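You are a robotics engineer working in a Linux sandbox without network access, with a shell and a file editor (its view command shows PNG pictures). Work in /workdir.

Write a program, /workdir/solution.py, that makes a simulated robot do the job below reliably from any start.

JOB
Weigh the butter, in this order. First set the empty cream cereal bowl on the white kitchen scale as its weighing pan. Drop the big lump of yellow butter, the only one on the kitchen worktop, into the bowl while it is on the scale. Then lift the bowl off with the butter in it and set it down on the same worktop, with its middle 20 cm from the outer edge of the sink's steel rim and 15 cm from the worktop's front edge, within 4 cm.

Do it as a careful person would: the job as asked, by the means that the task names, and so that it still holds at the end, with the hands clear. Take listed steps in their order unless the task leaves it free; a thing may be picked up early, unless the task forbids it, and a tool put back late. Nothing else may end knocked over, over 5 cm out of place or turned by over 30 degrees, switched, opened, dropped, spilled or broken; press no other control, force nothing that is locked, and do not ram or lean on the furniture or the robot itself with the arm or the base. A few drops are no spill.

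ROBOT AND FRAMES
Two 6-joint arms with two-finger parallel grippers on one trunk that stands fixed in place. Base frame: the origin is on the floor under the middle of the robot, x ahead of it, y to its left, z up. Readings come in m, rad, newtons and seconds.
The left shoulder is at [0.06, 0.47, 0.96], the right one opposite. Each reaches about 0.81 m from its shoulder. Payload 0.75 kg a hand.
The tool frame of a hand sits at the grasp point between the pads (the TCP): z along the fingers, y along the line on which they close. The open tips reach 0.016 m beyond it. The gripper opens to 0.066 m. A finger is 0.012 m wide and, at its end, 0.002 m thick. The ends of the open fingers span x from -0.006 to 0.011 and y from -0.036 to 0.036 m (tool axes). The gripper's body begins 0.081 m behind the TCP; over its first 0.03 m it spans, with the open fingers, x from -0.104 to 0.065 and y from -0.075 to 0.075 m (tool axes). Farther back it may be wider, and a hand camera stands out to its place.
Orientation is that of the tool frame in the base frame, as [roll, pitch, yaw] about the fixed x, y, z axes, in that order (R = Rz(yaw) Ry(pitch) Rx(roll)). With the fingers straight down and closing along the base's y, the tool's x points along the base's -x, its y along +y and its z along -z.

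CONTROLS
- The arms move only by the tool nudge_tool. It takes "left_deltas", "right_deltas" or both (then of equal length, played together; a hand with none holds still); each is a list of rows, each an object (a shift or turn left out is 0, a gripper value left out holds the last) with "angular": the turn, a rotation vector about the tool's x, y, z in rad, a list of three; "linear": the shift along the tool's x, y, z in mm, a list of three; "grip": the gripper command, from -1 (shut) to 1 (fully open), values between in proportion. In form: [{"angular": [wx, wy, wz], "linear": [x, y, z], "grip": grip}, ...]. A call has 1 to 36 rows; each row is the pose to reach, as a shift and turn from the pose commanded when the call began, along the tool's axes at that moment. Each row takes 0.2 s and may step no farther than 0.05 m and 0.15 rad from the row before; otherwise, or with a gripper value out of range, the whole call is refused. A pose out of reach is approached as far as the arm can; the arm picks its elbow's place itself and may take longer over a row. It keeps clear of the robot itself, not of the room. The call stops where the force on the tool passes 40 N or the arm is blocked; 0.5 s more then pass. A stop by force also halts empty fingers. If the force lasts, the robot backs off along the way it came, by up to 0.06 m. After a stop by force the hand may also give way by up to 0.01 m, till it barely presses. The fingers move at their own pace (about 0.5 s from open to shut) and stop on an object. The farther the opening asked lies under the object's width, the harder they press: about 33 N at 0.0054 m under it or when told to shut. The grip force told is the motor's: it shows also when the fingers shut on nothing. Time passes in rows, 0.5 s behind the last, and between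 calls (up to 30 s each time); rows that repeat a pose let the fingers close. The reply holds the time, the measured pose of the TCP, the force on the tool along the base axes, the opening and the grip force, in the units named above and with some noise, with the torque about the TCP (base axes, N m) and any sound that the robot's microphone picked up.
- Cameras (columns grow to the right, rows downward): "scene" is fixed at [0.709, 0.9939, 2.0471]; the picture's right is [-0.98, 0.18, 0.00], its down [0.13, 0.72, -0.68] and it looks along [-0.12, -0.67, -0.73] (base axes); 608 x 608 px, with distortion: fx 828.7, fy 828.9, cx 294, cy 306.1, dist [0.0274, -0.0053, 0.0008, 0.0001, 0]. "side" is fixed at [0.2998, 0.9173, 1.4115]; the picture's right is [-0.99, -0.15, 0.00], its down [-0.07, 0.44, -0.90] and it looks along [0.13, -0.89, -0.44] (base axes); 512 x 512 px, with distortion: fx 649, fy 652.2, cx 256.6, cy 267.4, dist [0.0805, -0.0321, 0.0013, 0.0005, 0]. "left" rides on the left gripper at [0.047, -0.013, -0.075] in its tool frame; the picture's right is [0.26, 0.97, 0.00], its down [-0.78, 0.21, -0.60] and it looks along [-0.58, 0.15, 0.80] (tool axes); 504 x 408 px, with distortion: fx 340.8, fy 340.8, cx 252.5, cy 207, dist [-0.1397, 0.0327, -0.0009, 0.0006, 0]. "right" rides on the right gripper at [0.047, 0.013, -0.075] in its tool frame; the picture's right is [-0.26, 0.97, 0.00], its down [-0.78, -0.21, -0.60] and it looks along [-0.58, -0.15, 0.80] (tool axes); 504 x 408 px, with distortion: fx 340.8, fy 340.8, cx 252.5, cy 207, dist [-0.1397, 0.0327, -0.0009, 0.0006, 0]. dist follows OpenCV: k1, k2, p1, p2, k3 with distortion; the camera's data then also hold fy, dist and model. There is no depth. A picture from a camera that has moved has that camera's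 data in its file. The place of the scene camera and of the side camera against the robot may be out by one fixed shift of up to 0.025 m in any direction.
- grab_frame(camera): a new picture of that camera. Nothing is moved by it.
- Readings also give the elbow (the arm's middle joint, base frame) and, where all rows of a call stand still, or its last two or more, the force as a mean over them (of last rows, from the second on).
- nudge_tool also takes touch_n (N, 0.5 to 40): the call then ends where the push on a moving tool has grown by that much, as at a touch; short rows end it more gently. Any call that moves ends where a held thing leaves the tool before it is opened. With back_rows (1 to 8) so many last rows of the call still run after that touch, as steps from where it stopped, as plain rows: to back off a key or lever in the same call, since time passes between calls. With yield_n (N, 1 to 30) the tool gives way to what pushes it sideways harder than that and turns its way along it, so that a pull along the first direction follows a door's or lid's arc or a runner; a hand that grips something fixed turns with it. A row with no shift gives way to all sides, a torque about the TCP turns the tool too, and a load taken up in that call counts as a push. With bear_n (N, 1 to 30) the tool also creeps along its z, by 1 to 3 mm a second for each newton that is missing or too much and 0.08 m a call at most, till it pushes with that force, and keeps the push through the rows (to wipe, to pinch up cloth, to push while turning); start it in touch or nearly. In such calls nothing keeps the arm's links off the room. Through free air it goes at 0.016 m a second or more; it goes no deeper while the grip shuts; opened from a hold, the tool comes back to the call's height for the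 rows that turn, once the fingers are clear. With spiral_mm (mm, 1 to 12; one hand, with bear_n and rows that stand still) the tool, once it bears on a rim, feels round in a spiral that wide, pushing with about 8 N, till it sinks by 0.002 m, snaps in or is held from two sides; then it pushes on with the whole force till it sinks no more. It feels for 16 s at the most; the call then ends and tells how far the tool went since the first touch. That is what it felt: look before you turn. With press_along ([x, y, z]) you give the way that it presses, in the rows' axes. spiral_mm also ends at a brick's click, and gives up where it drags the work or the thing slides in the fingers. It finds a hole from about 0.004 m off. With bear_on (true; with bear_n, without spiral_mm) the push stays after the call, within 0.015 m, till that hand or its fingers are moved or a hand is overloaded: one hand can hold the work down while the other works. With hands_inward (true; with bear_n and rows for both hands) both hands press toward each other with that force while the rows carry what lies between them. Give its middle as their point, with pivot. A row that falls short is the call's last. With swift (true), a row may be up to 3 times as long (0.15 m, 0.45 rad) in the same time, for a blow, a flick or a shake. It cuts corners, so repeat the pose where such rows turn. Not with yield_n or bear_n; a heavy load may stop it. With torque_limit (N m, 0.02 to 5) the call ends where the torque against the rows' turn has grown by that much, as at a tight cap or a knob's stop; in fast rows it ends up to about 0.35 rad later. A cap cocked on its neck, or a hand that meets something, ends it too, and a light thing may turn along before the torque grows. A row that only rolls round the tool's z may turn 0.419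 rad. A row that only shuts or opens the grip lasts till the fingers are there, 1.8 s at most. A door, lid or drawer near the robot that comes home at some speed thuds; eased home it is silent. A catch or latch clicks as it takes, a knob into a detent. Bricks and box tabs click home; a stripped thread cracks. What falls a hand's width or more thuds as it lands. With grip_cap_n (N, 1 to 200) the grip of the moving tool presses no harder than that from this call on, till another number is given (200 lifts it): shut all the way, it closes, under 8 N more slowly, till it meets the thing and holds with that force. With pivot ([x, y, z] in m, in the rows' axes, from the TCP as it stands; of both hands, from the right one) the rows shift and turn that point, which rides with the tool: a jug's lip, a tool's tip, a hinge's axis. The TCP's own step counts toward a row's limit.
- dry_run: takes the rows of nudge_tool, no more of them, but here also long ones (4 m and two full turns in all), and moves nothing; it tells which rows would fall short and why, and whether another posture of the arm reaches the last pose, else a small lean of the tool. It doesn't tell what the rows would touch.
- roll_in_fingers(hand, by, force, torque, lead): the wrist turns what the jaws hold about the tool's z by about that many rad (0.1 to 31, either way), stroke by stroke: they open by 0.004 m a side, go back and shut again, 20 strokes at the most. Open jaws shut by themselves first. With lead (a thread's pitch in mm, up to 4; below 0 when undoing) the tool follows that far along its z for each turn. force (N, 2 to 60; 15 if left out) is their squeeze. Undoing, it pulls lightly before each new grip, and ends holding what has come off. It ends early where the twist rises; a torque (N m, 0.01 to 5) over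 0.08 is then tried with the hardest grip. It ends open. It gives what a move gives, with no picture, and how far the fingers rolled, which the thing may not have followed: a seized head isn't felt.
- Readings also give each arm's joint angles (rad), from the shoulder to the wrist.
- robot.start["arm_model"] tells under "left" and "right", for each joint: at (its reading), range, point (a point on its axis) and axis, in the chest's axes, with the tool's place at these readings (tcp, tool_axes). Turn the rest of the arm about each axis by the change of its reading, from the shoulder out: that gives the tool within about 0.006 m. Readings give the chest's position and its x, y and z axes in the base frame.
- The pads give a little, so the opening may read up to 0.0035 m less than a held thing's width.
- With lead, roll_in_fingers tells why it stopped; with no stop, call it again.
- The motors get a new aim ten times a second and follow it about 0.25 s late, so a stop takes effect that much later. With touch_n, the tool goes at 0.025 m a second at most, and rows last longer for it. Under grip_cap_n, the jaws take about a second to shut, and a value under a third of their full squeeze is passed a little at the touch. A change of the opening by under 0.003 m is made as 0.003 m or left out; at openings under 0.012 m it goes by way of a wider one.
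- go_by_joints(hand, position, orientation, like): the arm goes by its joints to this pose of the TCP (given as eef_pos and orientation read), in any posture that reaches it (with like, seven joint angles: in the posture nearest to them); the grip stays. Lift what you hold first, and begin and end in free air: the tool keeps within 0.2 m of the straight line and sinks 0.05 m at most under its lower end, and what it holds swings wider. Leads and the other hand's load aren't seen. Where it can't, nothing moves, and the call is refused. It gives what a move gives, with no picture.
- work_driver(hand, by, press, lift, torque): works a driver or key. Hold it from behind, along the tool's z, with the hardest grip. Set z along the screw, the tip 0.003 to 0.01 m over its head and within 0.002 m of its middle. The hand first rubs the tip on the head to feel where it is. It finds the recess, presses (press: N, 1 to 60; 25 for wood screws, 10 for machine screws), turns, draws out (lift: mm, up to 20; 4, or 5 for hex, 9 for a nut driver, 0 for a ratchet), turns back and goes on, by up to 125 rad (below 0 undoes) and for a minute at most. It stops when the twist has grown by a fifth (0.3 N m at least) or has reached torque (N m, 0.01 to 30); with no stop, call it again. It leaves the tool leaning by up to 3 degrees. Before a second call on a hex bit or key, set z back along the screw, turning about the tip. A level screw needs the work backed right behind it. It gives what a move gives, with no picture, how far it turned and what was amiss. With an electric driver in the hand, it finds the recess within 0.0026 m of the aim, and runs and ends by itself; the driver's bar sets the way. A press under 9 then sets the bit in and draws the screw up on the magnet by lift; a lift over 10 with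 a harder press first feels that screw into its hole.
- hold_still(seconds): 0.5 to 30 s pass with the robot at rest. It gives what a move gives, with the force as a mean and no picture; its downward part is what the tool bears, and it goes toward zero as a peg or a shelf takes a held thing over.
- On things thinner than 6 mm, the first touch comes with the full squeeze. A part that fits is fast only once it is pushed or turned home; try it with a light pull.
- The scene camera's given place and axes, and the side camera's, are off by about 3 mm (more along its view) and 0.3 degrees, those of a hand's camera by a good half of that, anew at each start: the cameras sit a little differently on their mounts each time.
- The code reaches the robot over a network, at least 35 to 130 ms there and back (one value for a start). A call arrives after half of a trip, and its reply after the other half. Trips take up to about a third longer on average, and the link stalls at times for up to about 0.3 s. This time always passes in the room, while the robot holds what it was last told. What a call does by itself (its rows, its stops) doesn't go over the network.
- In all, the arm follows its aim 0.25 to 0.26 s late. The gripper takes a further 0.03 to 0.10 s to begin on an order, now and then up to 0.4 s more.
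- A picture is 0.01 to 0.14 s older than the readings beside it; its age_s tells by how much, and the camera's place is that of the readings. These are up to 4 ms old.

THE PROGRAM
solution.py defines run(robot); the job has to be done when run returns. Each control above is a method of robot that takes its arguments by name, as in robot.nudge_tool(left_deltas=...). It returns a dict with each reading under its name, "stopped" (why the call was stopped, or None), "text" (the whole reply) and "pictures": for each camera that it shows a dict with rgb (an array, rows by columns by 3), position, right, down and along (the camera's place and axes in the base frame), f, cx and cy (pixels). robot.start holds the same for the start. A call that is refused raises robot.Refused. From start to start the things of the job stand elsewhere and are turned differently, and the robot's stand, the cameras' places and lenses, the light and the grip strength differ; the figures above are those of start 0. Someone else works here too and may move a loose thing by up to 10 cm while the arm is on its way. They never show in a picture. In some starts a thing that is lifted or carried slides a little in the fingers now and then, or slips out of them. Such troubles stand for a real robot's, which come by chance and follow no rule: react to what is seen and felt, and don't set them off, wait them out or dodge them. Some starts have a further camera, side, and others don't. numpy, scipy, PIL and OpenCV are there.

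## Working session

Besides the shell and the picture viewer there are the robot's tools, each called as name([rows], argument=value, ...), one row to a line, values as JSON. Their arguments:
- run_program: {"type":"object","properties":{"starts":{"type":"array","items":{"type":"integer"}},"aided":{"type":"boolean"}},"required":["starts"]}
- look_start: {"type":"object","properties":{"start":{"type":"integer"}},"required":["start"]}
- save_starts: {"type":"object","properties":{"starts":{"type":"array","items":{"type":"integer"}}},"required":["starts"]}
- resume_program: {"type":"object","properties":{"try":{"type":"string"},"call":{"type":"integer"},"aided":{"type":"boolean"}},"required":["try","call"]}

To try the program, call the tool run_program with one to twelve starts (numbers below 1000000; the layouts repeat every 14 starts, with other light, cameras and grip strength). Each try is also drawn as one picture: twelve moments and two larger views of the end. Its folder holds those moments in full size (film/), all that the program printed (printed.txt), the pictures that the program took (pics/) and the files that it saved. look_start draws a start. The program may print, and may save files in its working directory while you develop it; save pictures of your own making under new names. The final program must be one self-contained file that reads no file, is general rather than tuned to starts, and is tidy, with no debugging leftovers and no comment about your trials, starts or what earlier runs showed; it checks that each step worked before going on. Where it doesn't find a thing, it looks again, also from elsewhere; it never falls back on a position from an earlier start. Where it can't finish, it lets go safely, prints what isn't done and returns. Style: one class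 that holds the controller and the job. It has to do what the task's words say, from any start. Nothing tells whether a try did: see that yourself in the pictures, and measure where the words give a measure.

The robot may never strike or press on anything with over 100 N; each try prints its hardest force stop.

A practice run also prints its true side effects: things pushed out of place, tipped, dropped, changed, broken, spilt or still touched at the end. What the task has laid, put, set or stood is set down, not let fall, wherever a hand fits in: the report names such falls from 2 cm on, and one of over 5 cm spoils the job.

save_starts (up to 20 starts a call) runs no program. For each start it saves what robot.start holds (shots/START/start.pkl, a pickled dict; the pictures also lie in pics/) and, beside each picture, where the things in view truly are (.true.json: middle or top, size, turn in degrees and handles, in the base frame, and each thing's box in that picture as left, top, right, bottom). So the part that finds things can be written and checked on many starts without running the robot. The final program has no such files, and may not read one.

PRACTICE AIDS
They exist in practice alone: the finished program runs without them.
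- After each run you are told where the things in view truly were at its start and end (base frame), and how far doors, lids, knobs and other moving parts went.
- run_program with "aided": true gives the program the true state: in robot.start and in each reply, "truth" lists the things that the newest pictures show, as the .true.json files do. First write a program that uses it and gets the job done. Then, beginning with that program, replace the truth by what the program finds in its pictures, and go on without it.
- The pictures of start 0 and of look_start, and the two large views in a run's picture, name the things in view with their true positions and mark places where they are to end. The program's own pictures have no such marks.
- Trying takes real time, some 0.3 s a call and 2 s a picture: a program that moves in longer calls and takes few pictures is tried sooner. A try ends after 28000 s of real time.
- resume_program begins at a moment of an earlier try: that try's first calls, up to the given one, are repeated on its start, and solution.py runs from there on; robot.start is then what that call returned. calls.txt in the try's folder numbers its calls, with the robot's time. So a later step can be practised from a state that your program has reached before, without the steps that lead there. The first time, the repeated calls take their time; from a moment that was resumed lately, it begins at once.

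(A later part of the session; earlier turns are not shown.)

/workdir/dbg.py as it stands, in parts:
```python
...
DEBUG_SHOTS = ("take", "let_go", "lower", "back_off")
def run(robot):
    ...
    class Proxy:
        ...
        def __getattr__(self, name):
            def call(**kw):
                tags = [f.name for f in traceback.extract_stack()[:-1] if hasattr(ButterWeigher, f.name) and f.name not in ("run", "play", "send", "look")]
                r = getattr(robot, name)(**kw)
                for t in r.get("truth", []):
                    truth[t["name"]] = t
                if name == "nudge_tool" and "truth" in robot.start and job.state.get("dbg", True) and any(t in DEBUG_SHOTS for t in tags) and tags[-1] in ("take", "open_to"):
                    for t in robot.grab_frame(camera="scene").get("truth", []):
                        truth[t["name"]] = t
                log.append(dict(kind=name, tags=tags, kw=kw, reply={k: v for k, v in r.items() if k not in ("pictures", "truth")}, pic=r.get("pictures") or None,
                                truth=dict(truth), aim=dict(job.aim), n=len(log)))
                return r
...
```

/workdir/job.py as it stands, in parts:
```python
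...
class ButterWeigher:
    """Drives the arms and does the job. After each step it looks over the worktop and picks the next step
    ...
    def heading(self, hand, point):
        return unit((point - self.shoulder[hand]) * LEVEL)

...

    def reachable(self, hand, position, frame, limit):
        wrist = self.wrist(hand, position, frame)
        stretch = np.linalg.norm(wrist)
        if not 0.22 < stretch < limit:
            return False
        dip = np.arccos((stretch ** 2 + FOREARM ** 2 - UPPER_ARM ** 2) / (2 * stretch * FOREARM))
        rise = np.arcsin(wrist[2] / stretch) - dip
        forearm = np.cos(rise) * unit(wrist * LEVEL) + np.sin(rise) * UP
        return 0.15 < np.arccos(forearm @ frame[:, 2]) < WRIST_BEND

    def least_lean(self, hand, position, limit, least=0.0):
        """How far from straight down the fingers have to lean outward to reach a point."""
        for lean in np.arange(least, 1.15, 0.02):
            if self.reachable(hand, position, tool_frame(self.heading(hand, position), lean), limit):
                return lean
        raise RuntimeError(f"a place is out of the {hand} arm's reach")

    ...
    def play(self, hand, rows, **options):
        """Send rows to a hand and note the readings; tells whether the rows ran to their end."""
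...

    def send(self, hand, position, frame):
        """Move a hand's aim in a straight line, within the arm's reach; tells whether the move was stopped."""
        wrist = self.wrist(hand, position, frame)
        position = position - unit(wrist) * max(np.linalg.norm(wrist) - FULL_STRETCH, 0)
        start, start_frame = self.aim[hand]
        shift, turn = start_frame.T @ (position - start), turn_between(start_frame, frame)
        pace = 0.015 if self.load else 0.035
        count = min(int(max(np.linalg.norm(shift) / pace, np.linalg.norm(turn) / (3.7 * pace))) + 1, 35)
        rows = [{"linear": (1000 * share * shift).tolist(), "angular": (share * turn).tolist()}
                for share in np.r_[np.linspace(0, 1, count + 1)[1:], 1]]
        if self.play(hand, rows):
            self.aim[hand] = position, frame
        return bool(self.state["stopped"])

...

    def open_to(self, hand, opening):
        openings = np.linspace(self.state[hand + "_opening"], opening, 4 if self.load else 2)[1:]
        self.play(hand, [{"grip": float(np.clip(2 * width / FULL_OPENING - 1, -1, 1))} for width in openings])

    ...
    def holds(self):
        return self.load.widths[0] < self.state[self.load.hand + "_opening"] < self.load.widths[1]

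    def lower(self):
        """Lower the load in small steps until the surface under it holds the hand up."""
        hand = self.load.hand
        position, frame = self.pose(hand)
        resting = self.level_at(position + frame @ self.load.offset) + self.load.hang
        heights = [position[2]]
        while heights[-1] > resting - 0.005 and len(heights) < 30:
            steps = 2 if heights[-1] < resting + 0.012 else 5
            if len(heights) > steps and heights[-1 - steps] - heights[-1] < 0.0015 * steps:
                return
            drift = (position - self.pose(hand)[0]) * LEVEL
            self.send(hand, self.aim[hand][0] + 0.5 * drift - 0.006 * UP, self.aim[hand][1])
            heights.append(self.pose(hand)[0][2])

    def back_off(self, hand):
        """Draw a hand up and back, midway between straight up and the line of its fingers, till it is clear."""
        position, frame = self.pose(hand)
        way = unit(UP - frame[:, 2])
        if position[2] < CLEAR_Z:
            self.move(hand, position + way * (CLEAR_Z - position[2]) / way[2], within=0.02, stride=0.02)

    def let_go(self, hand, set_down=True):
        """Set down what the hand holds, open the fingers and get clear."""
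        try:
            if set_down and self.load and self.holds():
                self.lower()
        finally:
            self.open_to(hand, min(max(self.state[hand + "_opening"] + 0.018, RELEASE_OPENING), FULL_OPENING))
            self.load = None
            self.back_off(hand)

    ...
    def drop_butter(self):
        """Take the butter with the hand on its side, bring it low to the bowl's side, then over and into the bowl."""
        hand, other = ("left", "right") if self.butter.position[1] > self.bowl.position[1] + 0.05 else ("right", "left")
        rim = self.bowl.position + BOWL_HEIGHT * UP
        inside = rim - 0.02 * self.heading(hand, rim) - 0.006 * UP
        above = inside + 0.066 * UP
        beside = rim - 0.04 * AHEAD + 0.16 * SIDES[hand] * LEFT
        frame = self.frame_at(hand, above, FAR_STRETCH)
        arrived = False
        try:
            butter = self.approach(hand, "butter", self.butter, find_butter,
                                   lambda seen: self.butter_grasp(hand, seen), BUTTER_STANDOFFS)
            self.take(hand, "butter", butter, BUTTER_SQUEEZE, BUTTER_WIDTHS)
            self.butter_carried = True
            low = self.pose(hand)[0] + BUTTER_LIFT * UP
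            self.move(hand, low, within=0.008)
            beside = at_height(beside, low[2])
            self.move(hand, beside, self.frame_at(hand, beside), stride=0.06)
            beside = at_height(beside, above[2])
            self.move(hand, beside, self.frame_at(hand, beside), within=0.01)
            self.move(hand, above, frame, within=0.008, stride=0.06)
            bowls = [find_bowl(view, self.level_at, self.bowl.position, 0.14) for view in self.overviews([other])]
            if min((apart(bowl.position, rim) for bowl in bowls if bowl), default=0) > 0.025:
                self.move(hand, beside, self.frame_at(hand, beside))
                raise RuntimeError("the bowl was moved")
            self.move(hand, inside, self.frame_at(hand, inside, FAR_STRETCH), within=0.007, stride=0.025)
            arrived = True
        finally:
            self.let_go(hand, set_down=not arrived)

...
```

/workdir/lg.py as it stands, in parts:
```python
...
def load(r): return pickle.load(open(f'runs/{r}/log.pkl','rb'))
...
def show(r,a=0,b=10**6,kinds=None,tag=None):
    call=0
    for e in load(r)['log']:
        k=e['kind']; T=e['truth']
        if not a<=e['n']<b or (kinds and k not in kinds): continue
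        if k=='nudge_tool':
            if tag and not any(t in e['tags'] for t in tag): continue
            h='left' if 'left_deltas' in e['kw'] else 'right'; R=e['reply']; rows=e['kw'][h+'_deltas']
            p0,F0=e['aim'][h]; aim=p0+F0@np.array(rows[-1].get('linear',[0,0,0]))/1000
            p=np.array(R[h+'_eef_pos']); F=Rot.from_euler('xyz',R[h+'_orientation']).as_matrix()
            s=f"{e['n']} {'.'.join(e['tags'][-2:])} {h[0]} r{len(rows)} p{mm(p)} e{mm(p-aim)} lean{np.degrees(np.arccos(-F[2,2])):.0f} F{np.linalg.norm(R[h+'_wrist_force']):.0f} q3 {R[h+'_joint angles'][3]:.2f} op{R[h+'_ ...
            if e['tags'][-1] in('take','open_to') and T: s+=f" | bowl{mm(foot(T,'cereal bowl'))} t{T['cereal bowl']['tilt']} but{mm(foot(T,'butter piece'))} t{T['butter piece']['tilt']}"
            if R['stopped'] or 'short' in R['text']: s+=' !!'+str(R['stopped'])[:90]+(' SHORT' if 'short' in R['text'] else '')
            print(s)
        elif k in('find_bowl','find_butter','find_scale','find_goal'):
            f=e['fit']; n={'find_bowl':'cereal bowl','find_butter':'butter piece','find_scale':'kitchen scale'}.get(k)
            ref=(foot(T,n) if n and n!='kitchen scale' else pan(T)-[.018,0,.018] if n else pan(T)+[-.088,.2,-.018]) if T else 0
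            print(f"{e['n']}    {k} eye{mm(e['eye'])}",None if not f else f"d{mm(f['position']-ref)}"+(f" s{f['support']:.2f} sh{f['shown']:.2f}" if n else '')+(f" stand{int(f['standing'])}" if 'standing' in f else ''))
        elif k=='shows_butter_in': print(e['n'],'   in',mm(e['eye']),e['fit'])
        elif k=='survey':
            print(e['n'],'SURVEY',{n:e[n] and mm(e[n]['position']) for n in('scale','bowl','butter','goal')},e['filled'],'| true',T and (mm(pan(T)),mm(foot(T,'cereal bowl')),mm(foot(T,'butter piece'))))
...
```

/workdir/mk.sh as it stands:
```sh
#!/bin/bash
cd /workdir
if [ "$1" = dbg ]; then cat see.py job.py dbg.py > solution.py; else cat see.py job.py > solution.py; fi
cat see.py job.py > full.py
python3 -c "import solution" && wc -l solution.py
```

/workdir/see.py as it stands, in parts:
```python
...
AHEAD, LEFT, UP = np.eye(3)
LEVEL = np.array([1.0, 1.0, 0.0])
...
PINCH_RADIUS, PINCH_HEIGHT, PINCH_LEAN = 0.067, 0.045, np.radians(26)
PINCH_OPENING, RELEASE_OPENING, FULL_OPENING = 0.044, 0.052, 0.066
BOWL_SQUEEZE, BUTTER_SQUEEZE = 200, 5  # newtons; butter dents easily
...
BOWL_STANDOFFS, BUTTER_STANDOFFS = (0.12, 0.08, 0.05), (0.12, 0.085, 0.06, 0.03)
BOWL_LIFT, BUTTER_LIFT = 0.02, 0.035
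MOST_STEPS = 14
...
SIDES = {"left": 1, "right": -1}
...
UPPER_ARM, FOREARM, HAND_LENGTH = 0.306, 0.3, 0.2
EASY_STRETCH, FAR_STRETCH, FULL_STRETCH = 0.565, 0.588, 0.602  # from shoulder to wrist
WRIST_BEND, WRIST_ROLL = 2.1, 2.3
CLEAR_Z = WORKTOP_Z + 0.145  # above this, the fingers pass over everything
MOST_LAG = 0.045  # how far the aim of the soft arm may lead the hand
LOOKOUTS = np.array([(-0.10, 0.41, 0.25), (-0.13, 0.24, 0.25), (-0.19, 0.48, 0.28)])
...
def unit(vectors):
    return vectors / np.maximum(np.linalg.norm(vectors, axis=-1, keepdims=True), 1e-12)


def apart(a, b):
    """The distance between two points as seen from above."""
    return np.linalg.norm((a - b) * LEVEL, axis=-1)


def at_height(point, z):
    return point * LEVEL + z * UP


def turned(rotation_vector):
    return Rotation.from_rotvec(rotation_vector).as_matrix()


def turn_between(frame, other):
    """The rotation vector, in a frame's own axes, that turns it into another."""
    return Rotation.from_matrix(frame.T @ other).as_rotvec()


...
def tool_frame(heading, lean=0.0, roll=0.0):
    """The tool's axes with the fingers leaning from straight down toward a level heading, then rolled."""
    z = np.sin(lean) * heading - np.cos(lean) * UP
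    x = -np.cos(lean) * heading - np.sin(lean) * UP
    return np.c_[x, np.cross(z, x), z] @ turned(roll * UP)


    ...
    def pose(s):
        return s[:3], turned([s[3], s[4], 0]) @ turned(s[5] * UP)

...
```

View /workdir/v/fr.png

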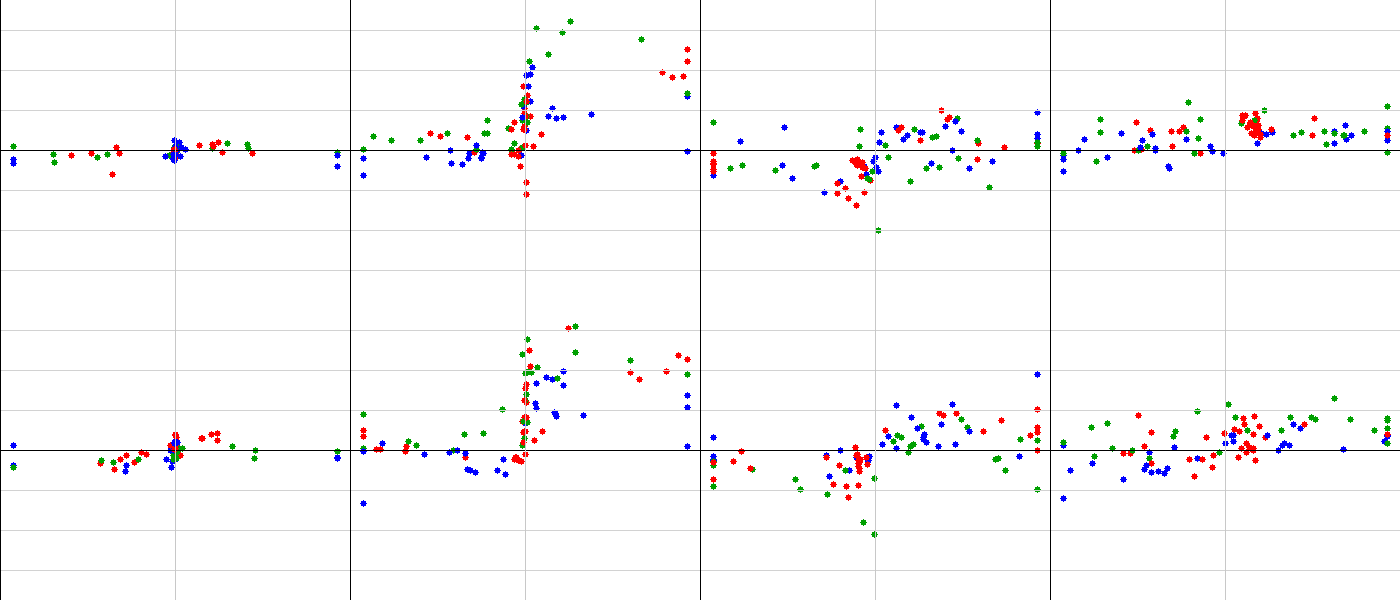

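```bash
cd /workdir && cat > ed.py <<'EOF'
class F:
    def __init__(s,p): s.p=p; s.s=open(p).read()
    def rep(s,a,b):
        assert s.s.count(a)==1,(a,s.s.count(a))
        s.s=s.s.replace(a,b); open(s.p,'w').write(s.s)
    def between(s,a,b,new):
        i=s.s.index(a); j=s.s.index(b,i)
        s.s=s.s[:i]+new+s.s[j:]; open(s.p,'w').write(s.s)
J=F('/workdir/job.py'); S=F('/workdir/see.py'); D=F('/workdir/dbg.py')
EOF
python3 - <<'EOF'
from ed import *
J.between('    def reachable(','    def least_lean(','''    def slopes(self, hand, position, frame):
        """How steeply the upper arm and the forearm rise when the hand is at a pose."""
        wrist = self.wrist(hand, position, frame)
        stretch = np.linalg.norm(wrist)
        links = np.array([UPPER_ARM, FOREARM])
        corners = np.arccos(np.clip((stretch ** 2 + links ** 2 - links[::-1] ** 2) / (2 * stretch * links), -1, 1))
        return np.arcsin(wrist[2] / stretch) + corners * [1, -1]

    def reachable(self, hand, position, frame, limit):
        wrist = self.wrist(hand, position, frame)
        slope = self.slopes(hand, position, frame)[1]
        forearm = np.cos(slope) * unit(wrist * LEVEL) + np.sin(slope) * UP
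        return 0.22 < np.linalg.norm(wrist) < limit and 0.15 < np.arccos(forearm @ frame[:, 2]) < WRIST_BEND

''')
J.between('    def send(','    def open_to(','''    def lead(self, hand, position, frame):
        """How far the aim has to lead the soft arm to a pose: as far as now, unless the shoulder turns back."""
        lead = self.aim[hand][0] - self.pose(hand)[0]
        lift = self.slopes(hand, position + lead, frame)[0] - self.slopes(hand, *self.aim[hand])[0]
        if lift > 0.006:
            lead[2] = max(lead[2], SHOULDER_DRAG * apart(position, self.shoulder[hand]) ** 2)
        elif lift < -0.006:
            lead[2] = min(lead[2], USUAL_SAG)
        return unit(lead) * min(np.linalg.norm(lead), MOST_LEAD)

    def send(self, hand, position, frame):
        """Send a hand toward a pose in a straight line; tells whether the move was stopped."""
        aim = position + self.lead(hand, position, frame)
        wrist = self.wrist(hand, aim, frame)
        aim -= unit(wrist) * max(np.linalg.norm(wrist) - FULL_STRETCH, 0)
        start, start_frame = self.aim[hand]
        shift, turn = start_frame.T @ (aim - start), turn_between(start_frame, frame)
        pace = 0.015 if self.load else 0.035
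        count = min(int(max(np.linalg.norm(shift) / pace, np.linalg.norm(turn) / (3.7 * pace))) + 1, 35)
        rows = [{"linear": (1000 * share * shift).tolist(), "angular": (share * turn).tolist()}
                for share in np.r_[np.linspace(0, 1, count + 1)[1:], 1]]
        if self.play(hand, rows):
            self.aim[hand] = aim, frame
        return bool(self.state["stopped"])

    def move(self, hand, position, frame=None, within=0.015, stride=1.0):
        """Bring a hand to a pose, mending its course by the readings after each stride.

        In a stretched arm, friction alone can read as a force that stops it, so one stop is not yet a failure.
        """
        start, start_frame = self.pose(hand)[0], self.aim[hand][1]
        turn = np.zeros(3) if frame is None else turn_between(start_frame, frame)
        strides, stops = int(np.linalg.norm(position - start) / stride) + 1, 0
        for done in range(1, strides + 4):
            share = min(done / strides, 1)
            stops += self.send(hand, start + share * (position - start), start_frame @ turned(share * turn))
            if self.load and not self.holds():
                raise RuntimeError(f"the {self.load.name} slipped out of the fingers")
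            if stops > 1:
                raise RuntimeError(f"the {hand} arm is blocked")
            miss = np.linalg.norm(position - self.pose(hand)[0])
            if share == 1 and miss < within:
                return
        if miss > within + 0.015:
            raise RuntimeError(f"the {hand} hand did not get to its place")

''')
J.rep('''            drift = (position - self.pose(hand)[0]) * LEVEL
            self.send(hand, self.aim[hand][0] + 0.5 * drift - 0.006 * UP, self.aim[hand][1])
''','''            self.send(hand, at_height(position, heights[-1] - 0.006), self.aim[hand][1])
''')
J.between('    def back_off(','    def let_go(','''    def back_off(self, hand):
        """Draw a hand straight up off a thing, then up and back till it is clear."""
        position, frame = self.pose(hand)
        if position[2] < CLEAR_Z - 0.03:
            position += 0.025 * UP
            self.move(hand, position, within=0.01, stride=0.015)
        if position[2] < CLEAR_Z:
            self.move(hand, position + frame[:, 2] * (CLEAR_Z - position[2]) / min(frame[2, 2], -0.8), stride=0.03)

''')
J.rep("min(max(self.state[hand + \"_opening\"] + 0.018, RELEASE_OPENING), FULL_OPENING)","np.clip(self.state[hand + \"_opening\"] + 0.014, RELEASE_OPENING, FULL_OPENING)")
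J.rep("inside = rim - 0.02 * self.heading(hand, rim) - 0.006 * UP\n        above = inside + 0.066 * UP","inside = rim - 0.014 * self.heading(hand, rim) + 0.002 * UP\n        above = inside + 0.058 * UP")
S.rep("MOST_LAG = 0.045  # how far the aim of the soft arm may lead the hand","SHOULDER_DRAG, USUAL_SAG = 0.055, 0.008  # the hand trails by the first, times its reach squared, while being lifted\nMOST_LEAD = 0.05")
S.rep("PINCH_OPENING, RELEASE_OPENING, FULL_OPENING = 0.044, 0.052, 0.066","PINCH_OPENING, RELEASE_OPENING, FULL_OPENING = 0.044, 0.05, 0.066")
S.rep("BOWL_LIFT, BUTTER_LIFT = 0.02, 0.035","BOWL_LIFT, BUTTER_LIFT = 0.028, 0.035")
D.rep('''any(t in DEBUG_SHOTS for t in tags) and tags[-1] in ("take", "open_to"):''','''(tags[-1] in ("take", "open_to") and "go_to_lookout" not in tags or tags[-2:] == ["move_bowl", "move"]):''')
EOF
sed -i "s/if e\['tags'\]\[-1\] in('take','open_to') and T:/if (e['tags'][-1] in('take','open_to') or e['tags'][-2:]==['move_bowl','move']) and T:/" lg.py
./mk.sh dbg
```

```text
919 solution.py
```

run_program(starts=[0,10,11,2], aided=true)

```text
start 0: the program ran to its end; ended at 173 s after 158 calls; force stops 0; side effects: none; picture: runs/007_start0/film.png
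truly, at the start (base frame, m): cereal bowl middle [0.539, 0.235, 0.944], turned 163.0 degrees; kitchen scale pan top [0.568, 0.03, 0.928], turned -90.0 degrees; butter piece middle [0.365, -0.099, 0.939], turned -145.0 degrees; right kitchen unit worktop top [0.638, -0.197, 0.91], turned -90.0 degrees; tea towel middle [0.5, -0.332, 0.913], its own corners [[0.667, -0.446, 0.911], [0.665, -0.441, 0.913], [0.658, -0.442, 0.914], [0.654, -0.442, 0.916]], 26% lying open; cake tin middle [0.55, -0.63, 0.947], turned 90.0 degrees; oven mode dial middle [0.315, 0.205, 0.806], turned to 0.0 degrees (shut 0.0, open 270.0); kitchen scale tare button middle [0.464, -0.025, 0.929], slid to -0.0 (shut 0.0, open 0.002); kitchen scale middle [0.55, 0.03, 0.919], turned -90.0 degrees
truly, at the end (base frame, m): cereal bowl middle [0.482, 0.233, 0.944], turned 162.0 degrees; kitchen scale pan top [0.568, 0.03, 0.928], turned -90.0 degrees; butter piece middle [0.491, 0.226, 0.936], turned 141.0 degrees; right kitchen unit worktop top [0.638, -0.197, 0.91], turned -90.0 degrees; tea towel middle [0.5, -0.332, 0.913], its own corners [[0.667, -0.446, 0.911], [0.665, -0.441, 0.913], [0.658, -0.442, 0.914], [0.654, -0.442, 0.916]], 26% lying open; cake tin middle [0.55, -0.63, 0.947], turned 90.0 degrees; sieve middle [0.77, -0.33, 0.956], turned 90.0 degrees; kitchen scale tare button middle [0.464, -0.025, 0.929], slid to -0.0 (shut 0.0, open 0.002)
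truly, parts that move: oven mode dial turns from 0 (shut) to 270 (open) degrees: 0 at the start, 0 to 0 on the way, 0 at the end; kitchen scale tare button slides from 0 (shut) to 2 (open) mm: -0 at the start, -0 to -0 on the way, -0 at the end; tap spout turns from 0 (shut) to 60 (open) degrees: 0 at the start, 0 to 0 on the way, 0 at the end; oven temperature dial turns from 0 (shut) to 260 (open) degrees: 0 at the start, 0 to 0 on the way, 0 at the end; oven door turns from 0 (shut) to 88 (open) degrees: -0 at the start, -0 to -0 on the way, -0 at the end
Done: the bowl with the butter stands 0.8 cm from its place.

start 10: the program ran to its end; ended at 454 s after 438 calls; force stops 18, the hardest at 40 N; side effects: none; picture: runs/007_start10/film.png
truly, at the start (base frame, m): cereal bowl middle [0.638, 0.139, 0.944], turned -96.0 degrees; kitchen scale pan top [0.518, -0.12, 0.928], turned -90.0 degrees; butter piece middle [0.528, -0.314, 0.939], turned -71.0 degrees; right kitchen unit worktop top [0.588, -0.347, 0.91], turned -90.0 degrees; kitchen scale tare button middle [0.414, -0.175, 0.929], slid to -0.0 (shut 0.0, open 0.002); kitchen scale middle [0.5, -0.12, 0.919], turned -90.0 degrees; oven mode dial middle [0.265, 0.055, 0.806], turned to 0.0 degrees (shut 0.0, open 270.0); oven temperature dial middle [0.265, -0.285, 0.806], turned to 0.0 degrees (shut 0.0, open 260.0); bar of soap middle [0.46, 0.96, 0.925], turned 100.0 degrees
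truly, at the end (base frame, m): cereal bowl middle [0.465, -0.154, 0.962], turned -166.0 degrees; kitchen scale pan top [0.518, -0.12, 0.928], turned -90.0 degrees; butter piece middle [0.467, -0.139, 0.965], turned -101.0 degrees; right kitchen unit worktop top [0.588, -0.347, 0.91], turned -90.0 degrees; tea towel middle [0.45, -0.482, 0.913], its own corners [[0.617, -0.596, 0.911], [0.615, -0.591, 0.913], [0.609, -0.592, 0.914], [0.604, -0.592, 0.916]], 26% lying open; cake tin middle [0.5, -0.78, 0.947], turned 90.0 degrees; sieve middle [0.72, -0.48, 0.956], turned 90.0 degrees; kitchen scale tare button middle [0.414, -0.175, 0.929], slid to -0.0 (shut 0.0, open 0.002); tap spout middle [0.75, 0.55, 1.182], turned to 0.0 degrees (shut 0.0, open 60.0)
truly, parts that move: kitchen scale tare button slides from 0 (shut) to 2 (open) mm: -0 at the start, -0 to -0 on the way, -0 at the end; oven mode dial turns from 0 (shut) to 270 (open) degrees: 0 at the start, 0 to 0 on the way, 0 at the end; oven temperature dial turns from 0 (shut) to 260 (open) degrees: 0 at the start, 0 to 0 on the way, 0 at the end; tap spout turns from 0 (shut) to 60 (open) degrees: 0 at the start, 0 to 0 on the way, 0 at the end; tap lever turns from 0 (shut) to 40 (open) degrees: -0 at the start, -0 to -0 on the way, -0 at the end
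Trouble in setting the bowl down by the sink: the left arm is blocked.
Trouble in setting the bowl down by the sink: the left arm is blocked.
Trouble in setting the bowl down by the sink: the left arm is blocked.
Trouble in setting the bowl down by the sink: the left arm is blocked.
Trouble in setting the bowl down by the sink: the left arm is blocked.
Trouble in setting the bowl down by the sink: the left arm is blocked.
Trouble in setting the bowl down by the sink: the left arm is blocked.
Trouble in setting the bowl down by the sink: the left arm is blocked.
Trouble in setting the bowl down by the sink: the left arm is blocked.
Trouble in setting the bowl down by the sink: the bowl was lost from the hand's view.
Trouble in setting the bowl down by the sink: the bowl was lost from the hand's view.
Trouble in setting the bowl down by the sink: the bowl was lost from the hand's view.
Not done, as the tries are used up: setting the bowl down by the sink.

start 11: the program ran to its end; ended at 169 s after 161 calls; force stops 1, the hardest at 40 N; side effects: none; picture: runs/007_start11/film.png
truly, at the start (base frame, m): cereal bowl middle [0.712, 0.254, 0.944], turned -83.0 degrees; kitchen scale pan top [0.518, 0.08, 0.928], turned -90.0 degrees; butter piece middle [0.333, -0.039, 0.939], turned 160.0 degrees; right kitchen unit worktop top [0.588, -0.147, 0.91], turned -90.0 degrees; cake tin middle [0.5, -0.58, 0.947], turned 90.0 degrees; kitchen scale tare button middle [0.414, 0.025, 0.929], slid to -0.0 (shut 0.0, open 0.002); tea towel middle [0.45, -0.282, 0.913], its own corners [[0.617, -0.396, 0.911], [0.615, -0.391, 0.913], [0.608, -0.392, 0.914], [0.604, -0.392, 0.916]], 26% lying open; kitchen scale middle [0.5, 0.08, 0.919],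 turned -90.0 degrees; oven mode dial middle [0.265, 0.255, 0.806], turned to 0.0 degrees (shut 0.0, open 270.0)
truly, at the end (base frame, m): cereal bowl middle [0.438, 0.283, 0.944], turned -95.0 degrees; kitchen scale pan top [0.518, 0.08, 0.928], turned -90.0 degrees; butter piece middle [0.443, 0.285, 0.947], turned 135.0 degrees; right kitchen unit worktop top [0.588, -0.147, 0.91], turned -90.0 degrees; tea towel middle [0.45, -0.282, 0.913], its own corners [[0.617, -0.396, 0.911], [0.615, -0.391, 0.913], [0.608, -0.392, 0.914], [0.604, -0.392, 0.916]], 26% lying open; cake tin middle [0.5, -0.58, 0.947], turned 90.0 degrees; sieve middle [0.72, -0.28, 0.956], turned 90.0 degrees; kitchen scale tare button middle [0.414, 0.025, 0.929], slid to -0.0 (shut 0.0, open 0.002)
truly, parts that move: kitchen scale tare button slides from 0 (shut) to 2 (open) mm: -0 at the start, -0 to -0 on the way, -0 at the end; oven mode dial turns from 0 (shut) to 270 (open) degrees: 0 at the start, 0 to 0 on the way, 0 at the end; oven temperature dial turns from 0 (shut) to 260 (open) degrees: 0 at the start, 0 to 0 on the way, 0 at the end; oven door turns from 0 (shut) to 88 (open) degrees: -0 at the start, -0 to -0 on the way, -0 at the end
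Done: the bowl with the butter stands 1.1 cm from its place.

start 2: the program ran to its end; ended at 169 s after 158 calls; force stops 0; side effects: none; picture: runs/007_start2/film.png
truly, at the start (base frame, m): cereal bowl middle [0.665, 0.285, 0.944], turned 148.0 degrees; kitchen scale pan top [0.518, 0.08, 0.928], turned -90.0 degrees; butter piece middle [0.558, -0.068, 0.939], turned 174.0 degrees; right kitchen unit worktop top [0.588, -0.147, 0.91], turned -90.0 degrees; cake tin middle [0.5, -0.58, 0.947], turned 90.0 degrees; tea towel middle [0.45, -0.282, 0.913], its own corners [[0.617, -0.396, 0.911], [0.615, -0.391, 0.913], [0.608, -0.392, 0.914], [0.604, -0.392, 0.916]], 26% lying open
truly, at the end (base frame, m): cereal bowl middle [0.427, 0.28, 0.944], turned 143.0 degrees; kitchen scale pan top [0.518, 0.08, 0.928], turned -90.0 degrees; butter piece middle [0.425, 0.278, 0.947], turned 149.0 degrees; right kitchen unit worktop top [0.588, -0.147, 0.91], turned -90.0 degrees; tea towel middle [0.45, -0.282, 0.913], its own corners [[0.617, -0.396, 0.911], [0.615, -0.391, 0.913], [0.608, -0.392, 0.914], [0.604, -0.392, 0.916]], 26% lying open; cake tin middle [0.5, -0.58, 0.947], turned 90.0 degrees; sieve middle [0.72, -0.28, 0.956], turned 90.0 degrees; tap spout middle [0.75, 0.75, 1.182], turned to 0.0 degrees (shut 0.0, open 60.0); kitchen scale tare button middle [0.414, 0.025, 0.929], slid to -0.0 (shut 0.0, open 0.002); oven mode dial middle [0.265, 0.255, 0.806], turned to 0.0 degrees (shut 0.0, open 270.0)
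truly, parts that move: kitchen scale tare button slides from 0 (shut) to 2 (open) mm: -0 at the start, -0 to -0 on the way, -0 at the end; oven temperature dial turns from 0 (shut) to 260 (open) degrees: 0 at the start, 0 to 0 on the way, 0 at the end; tap spout turns from 0 (shut) to 60 (open) degrees: 0 at the start, 0 to 0 on the way, 0 at the end; oven mode dial turns from 0 (shut) to 270 (open) degrees: 0 at the start, 0 to 0 on the way, 0 at the end; tap lever turns from 0 (shut) to 40 (open) degrees: -0 at the start, -0 to -0 on the way, -0 at the end
Done: the bowl with the butter stands 0.2 cm from its place.
```

```bash
cd /workdir && python3 lg.py 007_start10 0 260 nudge_tool,survey,find_bowl,find_goal | grep -v go_to | cut -c1-150 | sed -n '1,50p;88,135p'
```

```text
12    find_goal eye[384,352,1243] d[-2,-4,0]
13    find_goal eye[197,-896,2158] None
14    find_goal eye[712,1059,1511] d[2,-6,0]
15    find_goal eye[378,-549,1251] None
20    find_bowl eye[197,-896,2158] d[2,1,0] s0.75 sh1.00
21    find_bowl eye[384,351,1243] None
22    find_bowl eye[378,-549,1251] None
23    find_bowl eye[712,1059,1511] d[-4,-8,0] s0.72 sh1.00
32 SURVEY {'scale': '[502,-122,910]', 'bowl': '[640,140,910]', 'butter': '[537,-313,910]', 'goal': '[428,76,910]'} False | true ('[518,-120,928]', '[6
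33 move_bowl.open_to l r1 p[395,313,1158] e[0,-1,-2] lean1 F9 q3 1.11 op43.9 | bowl[638,139,910] t0 but[528,-314,910] t0
34 approach.move l r7 p[535,203,1059] e[-2,3,-5] lean25 F18 q3 1.14 op43.9
36    find_bowl eye[519,265,1124] d[-2,5,5] s0.88 sh0.73
37 approach.move l r2 p[548,194,1030] e[-1,3,-7] lean25 F24 q3 1.14 op43.9
39    find_bowl eye[533,255,1095] d[-1,4,4] s0.84 sh0.73
40 approach.move l r2 p[560,187,1005] e[-1,3,-6] lean25 F16 q3 1.13 op43.9
42    find_bowl eye[544,249,1070] d[-1,4,3] s0.82 sh0.62
43 approach.move l r2 p[566,184,989] e[-1,3,-7] lean25 F19 q3 1.13 op43.9
44 approach.move l r2 p[572,180,973] e[-2,4,-8] lean25 F23 q3 1.13 op43.9
45 approach.move l r2 p[578,176,959] e[-3,4,-7] lean25 F23 q3 1.11 op43.9
46 move_bowl.take l r3 p[580,175,958] e[-2,3,-8] lean25 F25 q3 1.11 op9.6 | bowl[637,136,911] t2 but[528,-314,910] t0
47 move_bowl.move l r2 p[578,176,962] e[-3,4,-16] lean24 F28 q3 1.09 op9.6 | bowl[636,137,914] t1 but[528,-314,910] t0
48 move_bowl.move l r3 p[580,175,983] e[-2,3,-13] lean24 F32 q3 1.01 op9.6 | bowl[638,136,936] t1 but[528,-314,910] t0
49 move_bowl.move l r2 p[580,175,990] e[-2,2,-16] lean24 F29 q3 0.99 op9.6 | bowl[637,136,942] t1 but[528,-314,910] t0
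50 move_bowl.move l r2 p[580,176,1002] e[-1,2,-19] lean24 F28 q3 0.95 op9.6 | bowl[638,137,954] t1 but[528,-314,910] t0
51 move_bowl.move l r4 p[566,142,1000] e[0,1,-21] lean26 F19 q3 0.96 op9.6 | bowl[621,99,954] t3 but[528,-314,910] t0
52 move_bowl.move l r4 p[549,109,996] e[1,1,-25] lean27 F23 q3 0.98 op9.6 | bowl[603,63,953] t4 but[528,-314,910] t0
53 move_bowl.move l r4 p[532,77,987] e[1,2,-20] lean29 F16 q3 1.03 op9.6 | bowl[583,28,946] t6 but[528,-314,910] t0
54 move_bowl.move l r4 p[514,45,988] e[-3,5,-18] lean31 F29 q3 1.02 op9.6 | bowl[562,-7,950] t8 but[528,-314,910] t0
55 move_bowl.move l r4 p[502,9,987] e[-1,5,-18] lean33 F32 q3 0.95 op9.6 | bowl[548,-46,951] t10 but[528,-314,910] t0
56 move_bowl.move l r4 p[485,-25,985] e[-1,4,-19] lean35 F33 q3 0.90 op9.6 | bowl[528,-83,952] t12 but[528,-314,910] t0
57 move_bowl.move l r4 p[470,-57,983] e[-1,4,-20] lean37 F34 q3 0.82 op9.6 | bowl[509,-117,953] t14 but[528,-314,910] t0
58 move_bowl.move l r2 p[470,-58,996] e[-1,3,-20] lean38 F35 q3 0.78 op9.6 | bowl[509,-118,966] t14 but[528,-314,910] t0
59 let_go.lower l r2 p[471,-60,994] e[0,2,-15] lean38 F9 q3 0.78 op9.6
60 let_go.lower l r2 p[470,-59,992] e[0,1,-21] lean38 F14 q3 0.78 op9.6
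61 let_go.lower l r2 p[470,-58,986] e[0,1,-25] lean37 F19 q3 0.80 op9.6
62 let_go.lower l r2 p[470,-59,981] e[-1,1,-23] lean37 F10 q3 0.81 op9.6
63 let_go.lower l r2 p[470,-59,977] e[-1,0,-22] lean37 F17 q3 0.83 op9.6
64 let_go.lower l r2 p[470,-58,968] e[-1,1,-25] lean37 F10 q3 0.86 op9.6
65 let_go.lower l r2 p[470,-59,966] e[-2,1,-21] lean38 F17 q3 0.87 op9.6
66 let_go.lower l r2 p[472,-60,964] e[0,-1,-16] lean38 F28 q3 0.88 op9.6
67 let_go.lower l r2 p[471,-60,964] e[1,-3,-19] lean38 F32 q3 0.89 op9.6
68 let_go.open_to l r3 p[470,-58,958] e[0,0,-25] lean38 F3 q3 0.91 op49.9 | bowl[514,-126,931] t5 but[528,-314,910] t0
69 back_off.move l r2 p[469,-56,963] e[-2,1,-33] lean37 F14 q3 0.89 op49.7
70 back_off.move l r2 p[470,-58,969] e[-2,1,-22] lean38 F15 q3 0.87 op49.7
71 back_off.move l r2 p[470,-58,982] e[-1,1,-24] lean38 F23 q3 0.83 op49.7
72 back_off.move l r2 p[465,-50,990] e[1,-3,-34] lean37 F32 q3 0.87 op49.7
73 back_off.move l r2 p[454,-37,1020] e[2,-3,-31] lean37 F23 q3 0.93 op49.7
74 back_off.move l r2 p[446,-26,1037] e[4,-4,-30] lean37 F29 q3 0.98 op49.7
75 back_off.move l r2 p[436,-15,1056] e[4,-5,-28] lean37 F27 q3 1.02 op49.7
82    find_bowl eye[197,-896,2158] d[4,1,0] s0.67 sh1.00
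155 approach.move l r3 p[441,-28,1036] e[0,3,-11] lean38 F28 q3 1.00 op43.7
157    find_bowl eye[443,44,1090] d[0,3,3] s0.75 sh0.69
158 approach.move l r2 p[450,-42,1012] e[-1,4,-11] lean37 F27 q3 0.94 op43.7
160    find_bowl eye[452,31,1066] d[0,4,2] s0.72 sh0.70
161 approach.move l r2 p[456,-51,996] e[-2,4,-11] lean37 F28 q3 0.90 op43.7
162 approach.move l r2 p[463,-59,984] e[-2,3,-11] lean37 F31 q3 0.84 op43.7
163 approach.move l r2 p[470,-69,972] e[-3,1,-11] lean38 F35 q3 0.77 op43.7
164 move_bowl.take l r3 p[470,-68,966] e[-2,2,-18] lean37 F15 q3 0.76 op8.8 | bowl[504,-128,934] t11 but[504,-122,941] t11
165 move_bowl.move l r3 p[469,-66,965] e[0,-1,-39] lean37 F38 q3 0.79 op8.6 | bowl[503,-126,934] t12 but[503,-120,941] t12
166 move_bowl.move l r3 p[464,-60,966] e[0,-3,-65] lean35 F34 q3 0.83 op8.6 | bowl[498,-120,933] t10 but[498,-114,940] t10 !!stopped in row 3 (left ha
167 move_bowl.move l r5 p[463,-60,965] e[-1,-2,-52] lean37 F22 q3 0.90 op8.6 | bowl[497,-120,934] t12 but[497,-113,941] t12 !!stopped in row 5 (left h
168 let_go.open_to l r3 p[463,-60,968] e[1,0,3] lean37 F2 q3 0.88 op49.9 | bowl[500,-125,928] t0 but[499,-117,936] t0
169 back_off.move l r2 p[463,-60,975] e[0,0,-2] lean37 F23 q3 0.86 op49.9
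170 back_off.move l r2 p[463,-60,995] e[0,0,-1] lean37 F25 q3 0.79 op49.9
171 back_off.move l r3 p[455,-50,1019] e[1,-2,-19] lean35 F10 q3 0.76 op49.9
172 back_off.move l r2 p[444,-37,1044] e[1,-4,-13] lean36 F34 q3 0.84 op49.9
173 back_off.move l r2 p[436,-24,1065] e[2,-5,-10] lean36 F30 q3 0.90 op49.9
180    find_bowl eye[197,-896,2158] None
181    find_bowl eye[394,332,1249] d[0,-1,3] s0.85 sh1.00
182    find_bowl eye[389,-574,1244] d[1,-2,5] s0.84 sh1.00
183    find_bowl eye[712,1059,1511] d[-1,-9,0] s0.75 sh1.00
193 SURVEY {'scale': '[502,-122,910]', 'bowl': '[500,-126,931]', 'butter': '[439,1,825]', 'goal': '[428,76,910]'} True | true ('[518,-120,928]', '[500
194 move_bowl.open_to l r1 p[403,293,1165] e[3,-1,-5] lean1 F5 q3 0.97 op43.9 | bowl[500,-125,928] t0 but[499,-117,936] t0
195 approach.move l r11 p[412,-6,1083] e[-1,5,8] lean39 F22 q3 1.10 op43.9
197    find_bowl eye[415,67,1135] d[-2,3,3] s0.71 sh0.74
198 approach.move l r3 p[429,-32,1040] e[-1,2,8] lean38 F25 q3 1.03 op43.9
200    find_bowl eye[432,41,1093] d[-2,3,3] s0.71 sh0.70
201 approach.move l r2 p[440,-46,1018] e[-2,0,9] lean37 F29 q3 0.95 op43.9
203    find_bowl eye[444,26,1071] d[-1,3,3] s0.67 sh0.68
204 approach.move l r2 p[447,-53,1003] e[-1,0,8] lean37 F29 q3 0.90 op43.9
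205 approach.move l r2 p[453,-61,990] e[-1,0,9] lean37 F29 q3 0.85 op43.9
206 approach.move l r2 p[458,-68,974] e[-1,0,8] lean36 F30 q3 0.81 op43.9
207 move_bowl.take l r3 p[459,-68,971] e[0,0,4] lean36 F8 q3 0.81 op9.9 | bowl[496,-129,936] t12 but[496,-120,943] t12
208 move_bowl.move l r4 p[456,-64,971] e[0,-1,-35] lean35 F13 q3 0.80 op9.9 | bowl[494,-125,935] t10 but[493,-116,942] t10
209 move_bowl.move l r3 p[455,-62,969] e[2,-3,-57] lean34 F28 q3 0.81 op9.6 | bowl[493,-123,933] t10 but[492,-114,940] t10 !!stopped in row 3 (left ha
210 move_bowl.move l r5 p[454,-60,972] e[1,0,-44] lean35 F16 q3 0.87 op9.6 | bowl[491,-121,937] t11 but[490,-112,944] t11 !!stopped in row 5 (left han
211 let_go.lower l r2 p[454,-61,969] e[0,-1,3] lean35 F10 q3 0.87 op9.6
212 let_go.lower l r2 p[455,-62,965] e[1,-3,5] lean36 F25 q3 0.89 op9.1
213 let_go.open_to l r3 p[455,-62,964] e[1,-3,5] lean36 F2 q3 0.89 op49.7 | bowl[498,-130,928] t0 but[495,-118,936] t0
214 back_off.move l r2 p[453,-60,968] e[0,-1,-5] lean35 F23 q3 0.87 op49.4
215 back_off.move l r2 p[454,-62,1000] e[-1,0,6] lean36 F33 q3 0.77 op49.4
216 back_off.move l r2 p[455,-63,995] e[0,-1,11] lean36 F13 q3 0.79 op49.4
217 back_off.move l r3 p[446,-51,1016] e[0,-2,-22] lean33 F10 q3 0.76 op49.4
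218 back_off.move l r2 p[438,-39,1042] e[2,-5,-15] lean34 F34 q3 0.82 op49.4
219 back_off.move l r2 p[427,-25,1063] e[2,-6,-12] lean35 F29 q3 0.90 op49.4
226    find_bowl eye[197,-896,2158] None
227    find_bowl eye[395,334,1249] d[1,-1,2] s0.83 sh1.00
228    find_bowl eye[389,-574,1245] d[1,-1,4] s0.82 sh1.00
```

```bash
cd /workdir && cat see.py job.py > solution.py && cat >> solution.py <<'EOF'

def run(robot):
    job = ButterWeigher(robot)
    out = []
    for hand in SIDES:
        u = turned(-SIDES[hand] * 0.3 * UP) @ AHEAD
        frame = tool_frame(u, 0.8, np.pi / 2)
        def at(s):
            return job.shoulder[hand] + 0.26 * UP + np.sqrt(s * s - 0.26 ** 2) * u + HAND_LENGTH * frame[:, 2]
        job.move(hand, at(0.5), frame, within=0.05)
        o = hand[0]
        for s in (0.53, 0.55, 0.565, 0.58, 0.59, 0.58, 0.565, 0.55, 0.53):
            st = job.send(hand, at(s), frame)
            o += f" {job.state[hand + '_joint angles'][3]:.2f}:{np.linalg.norm(job.state[hand + '_wrist_force']):.0f}" + "!" * st
        out.append(o)
    open("probe.txt", "w").write("\n".join(out) + "\n")
EOF
```

```text
(no output)
```

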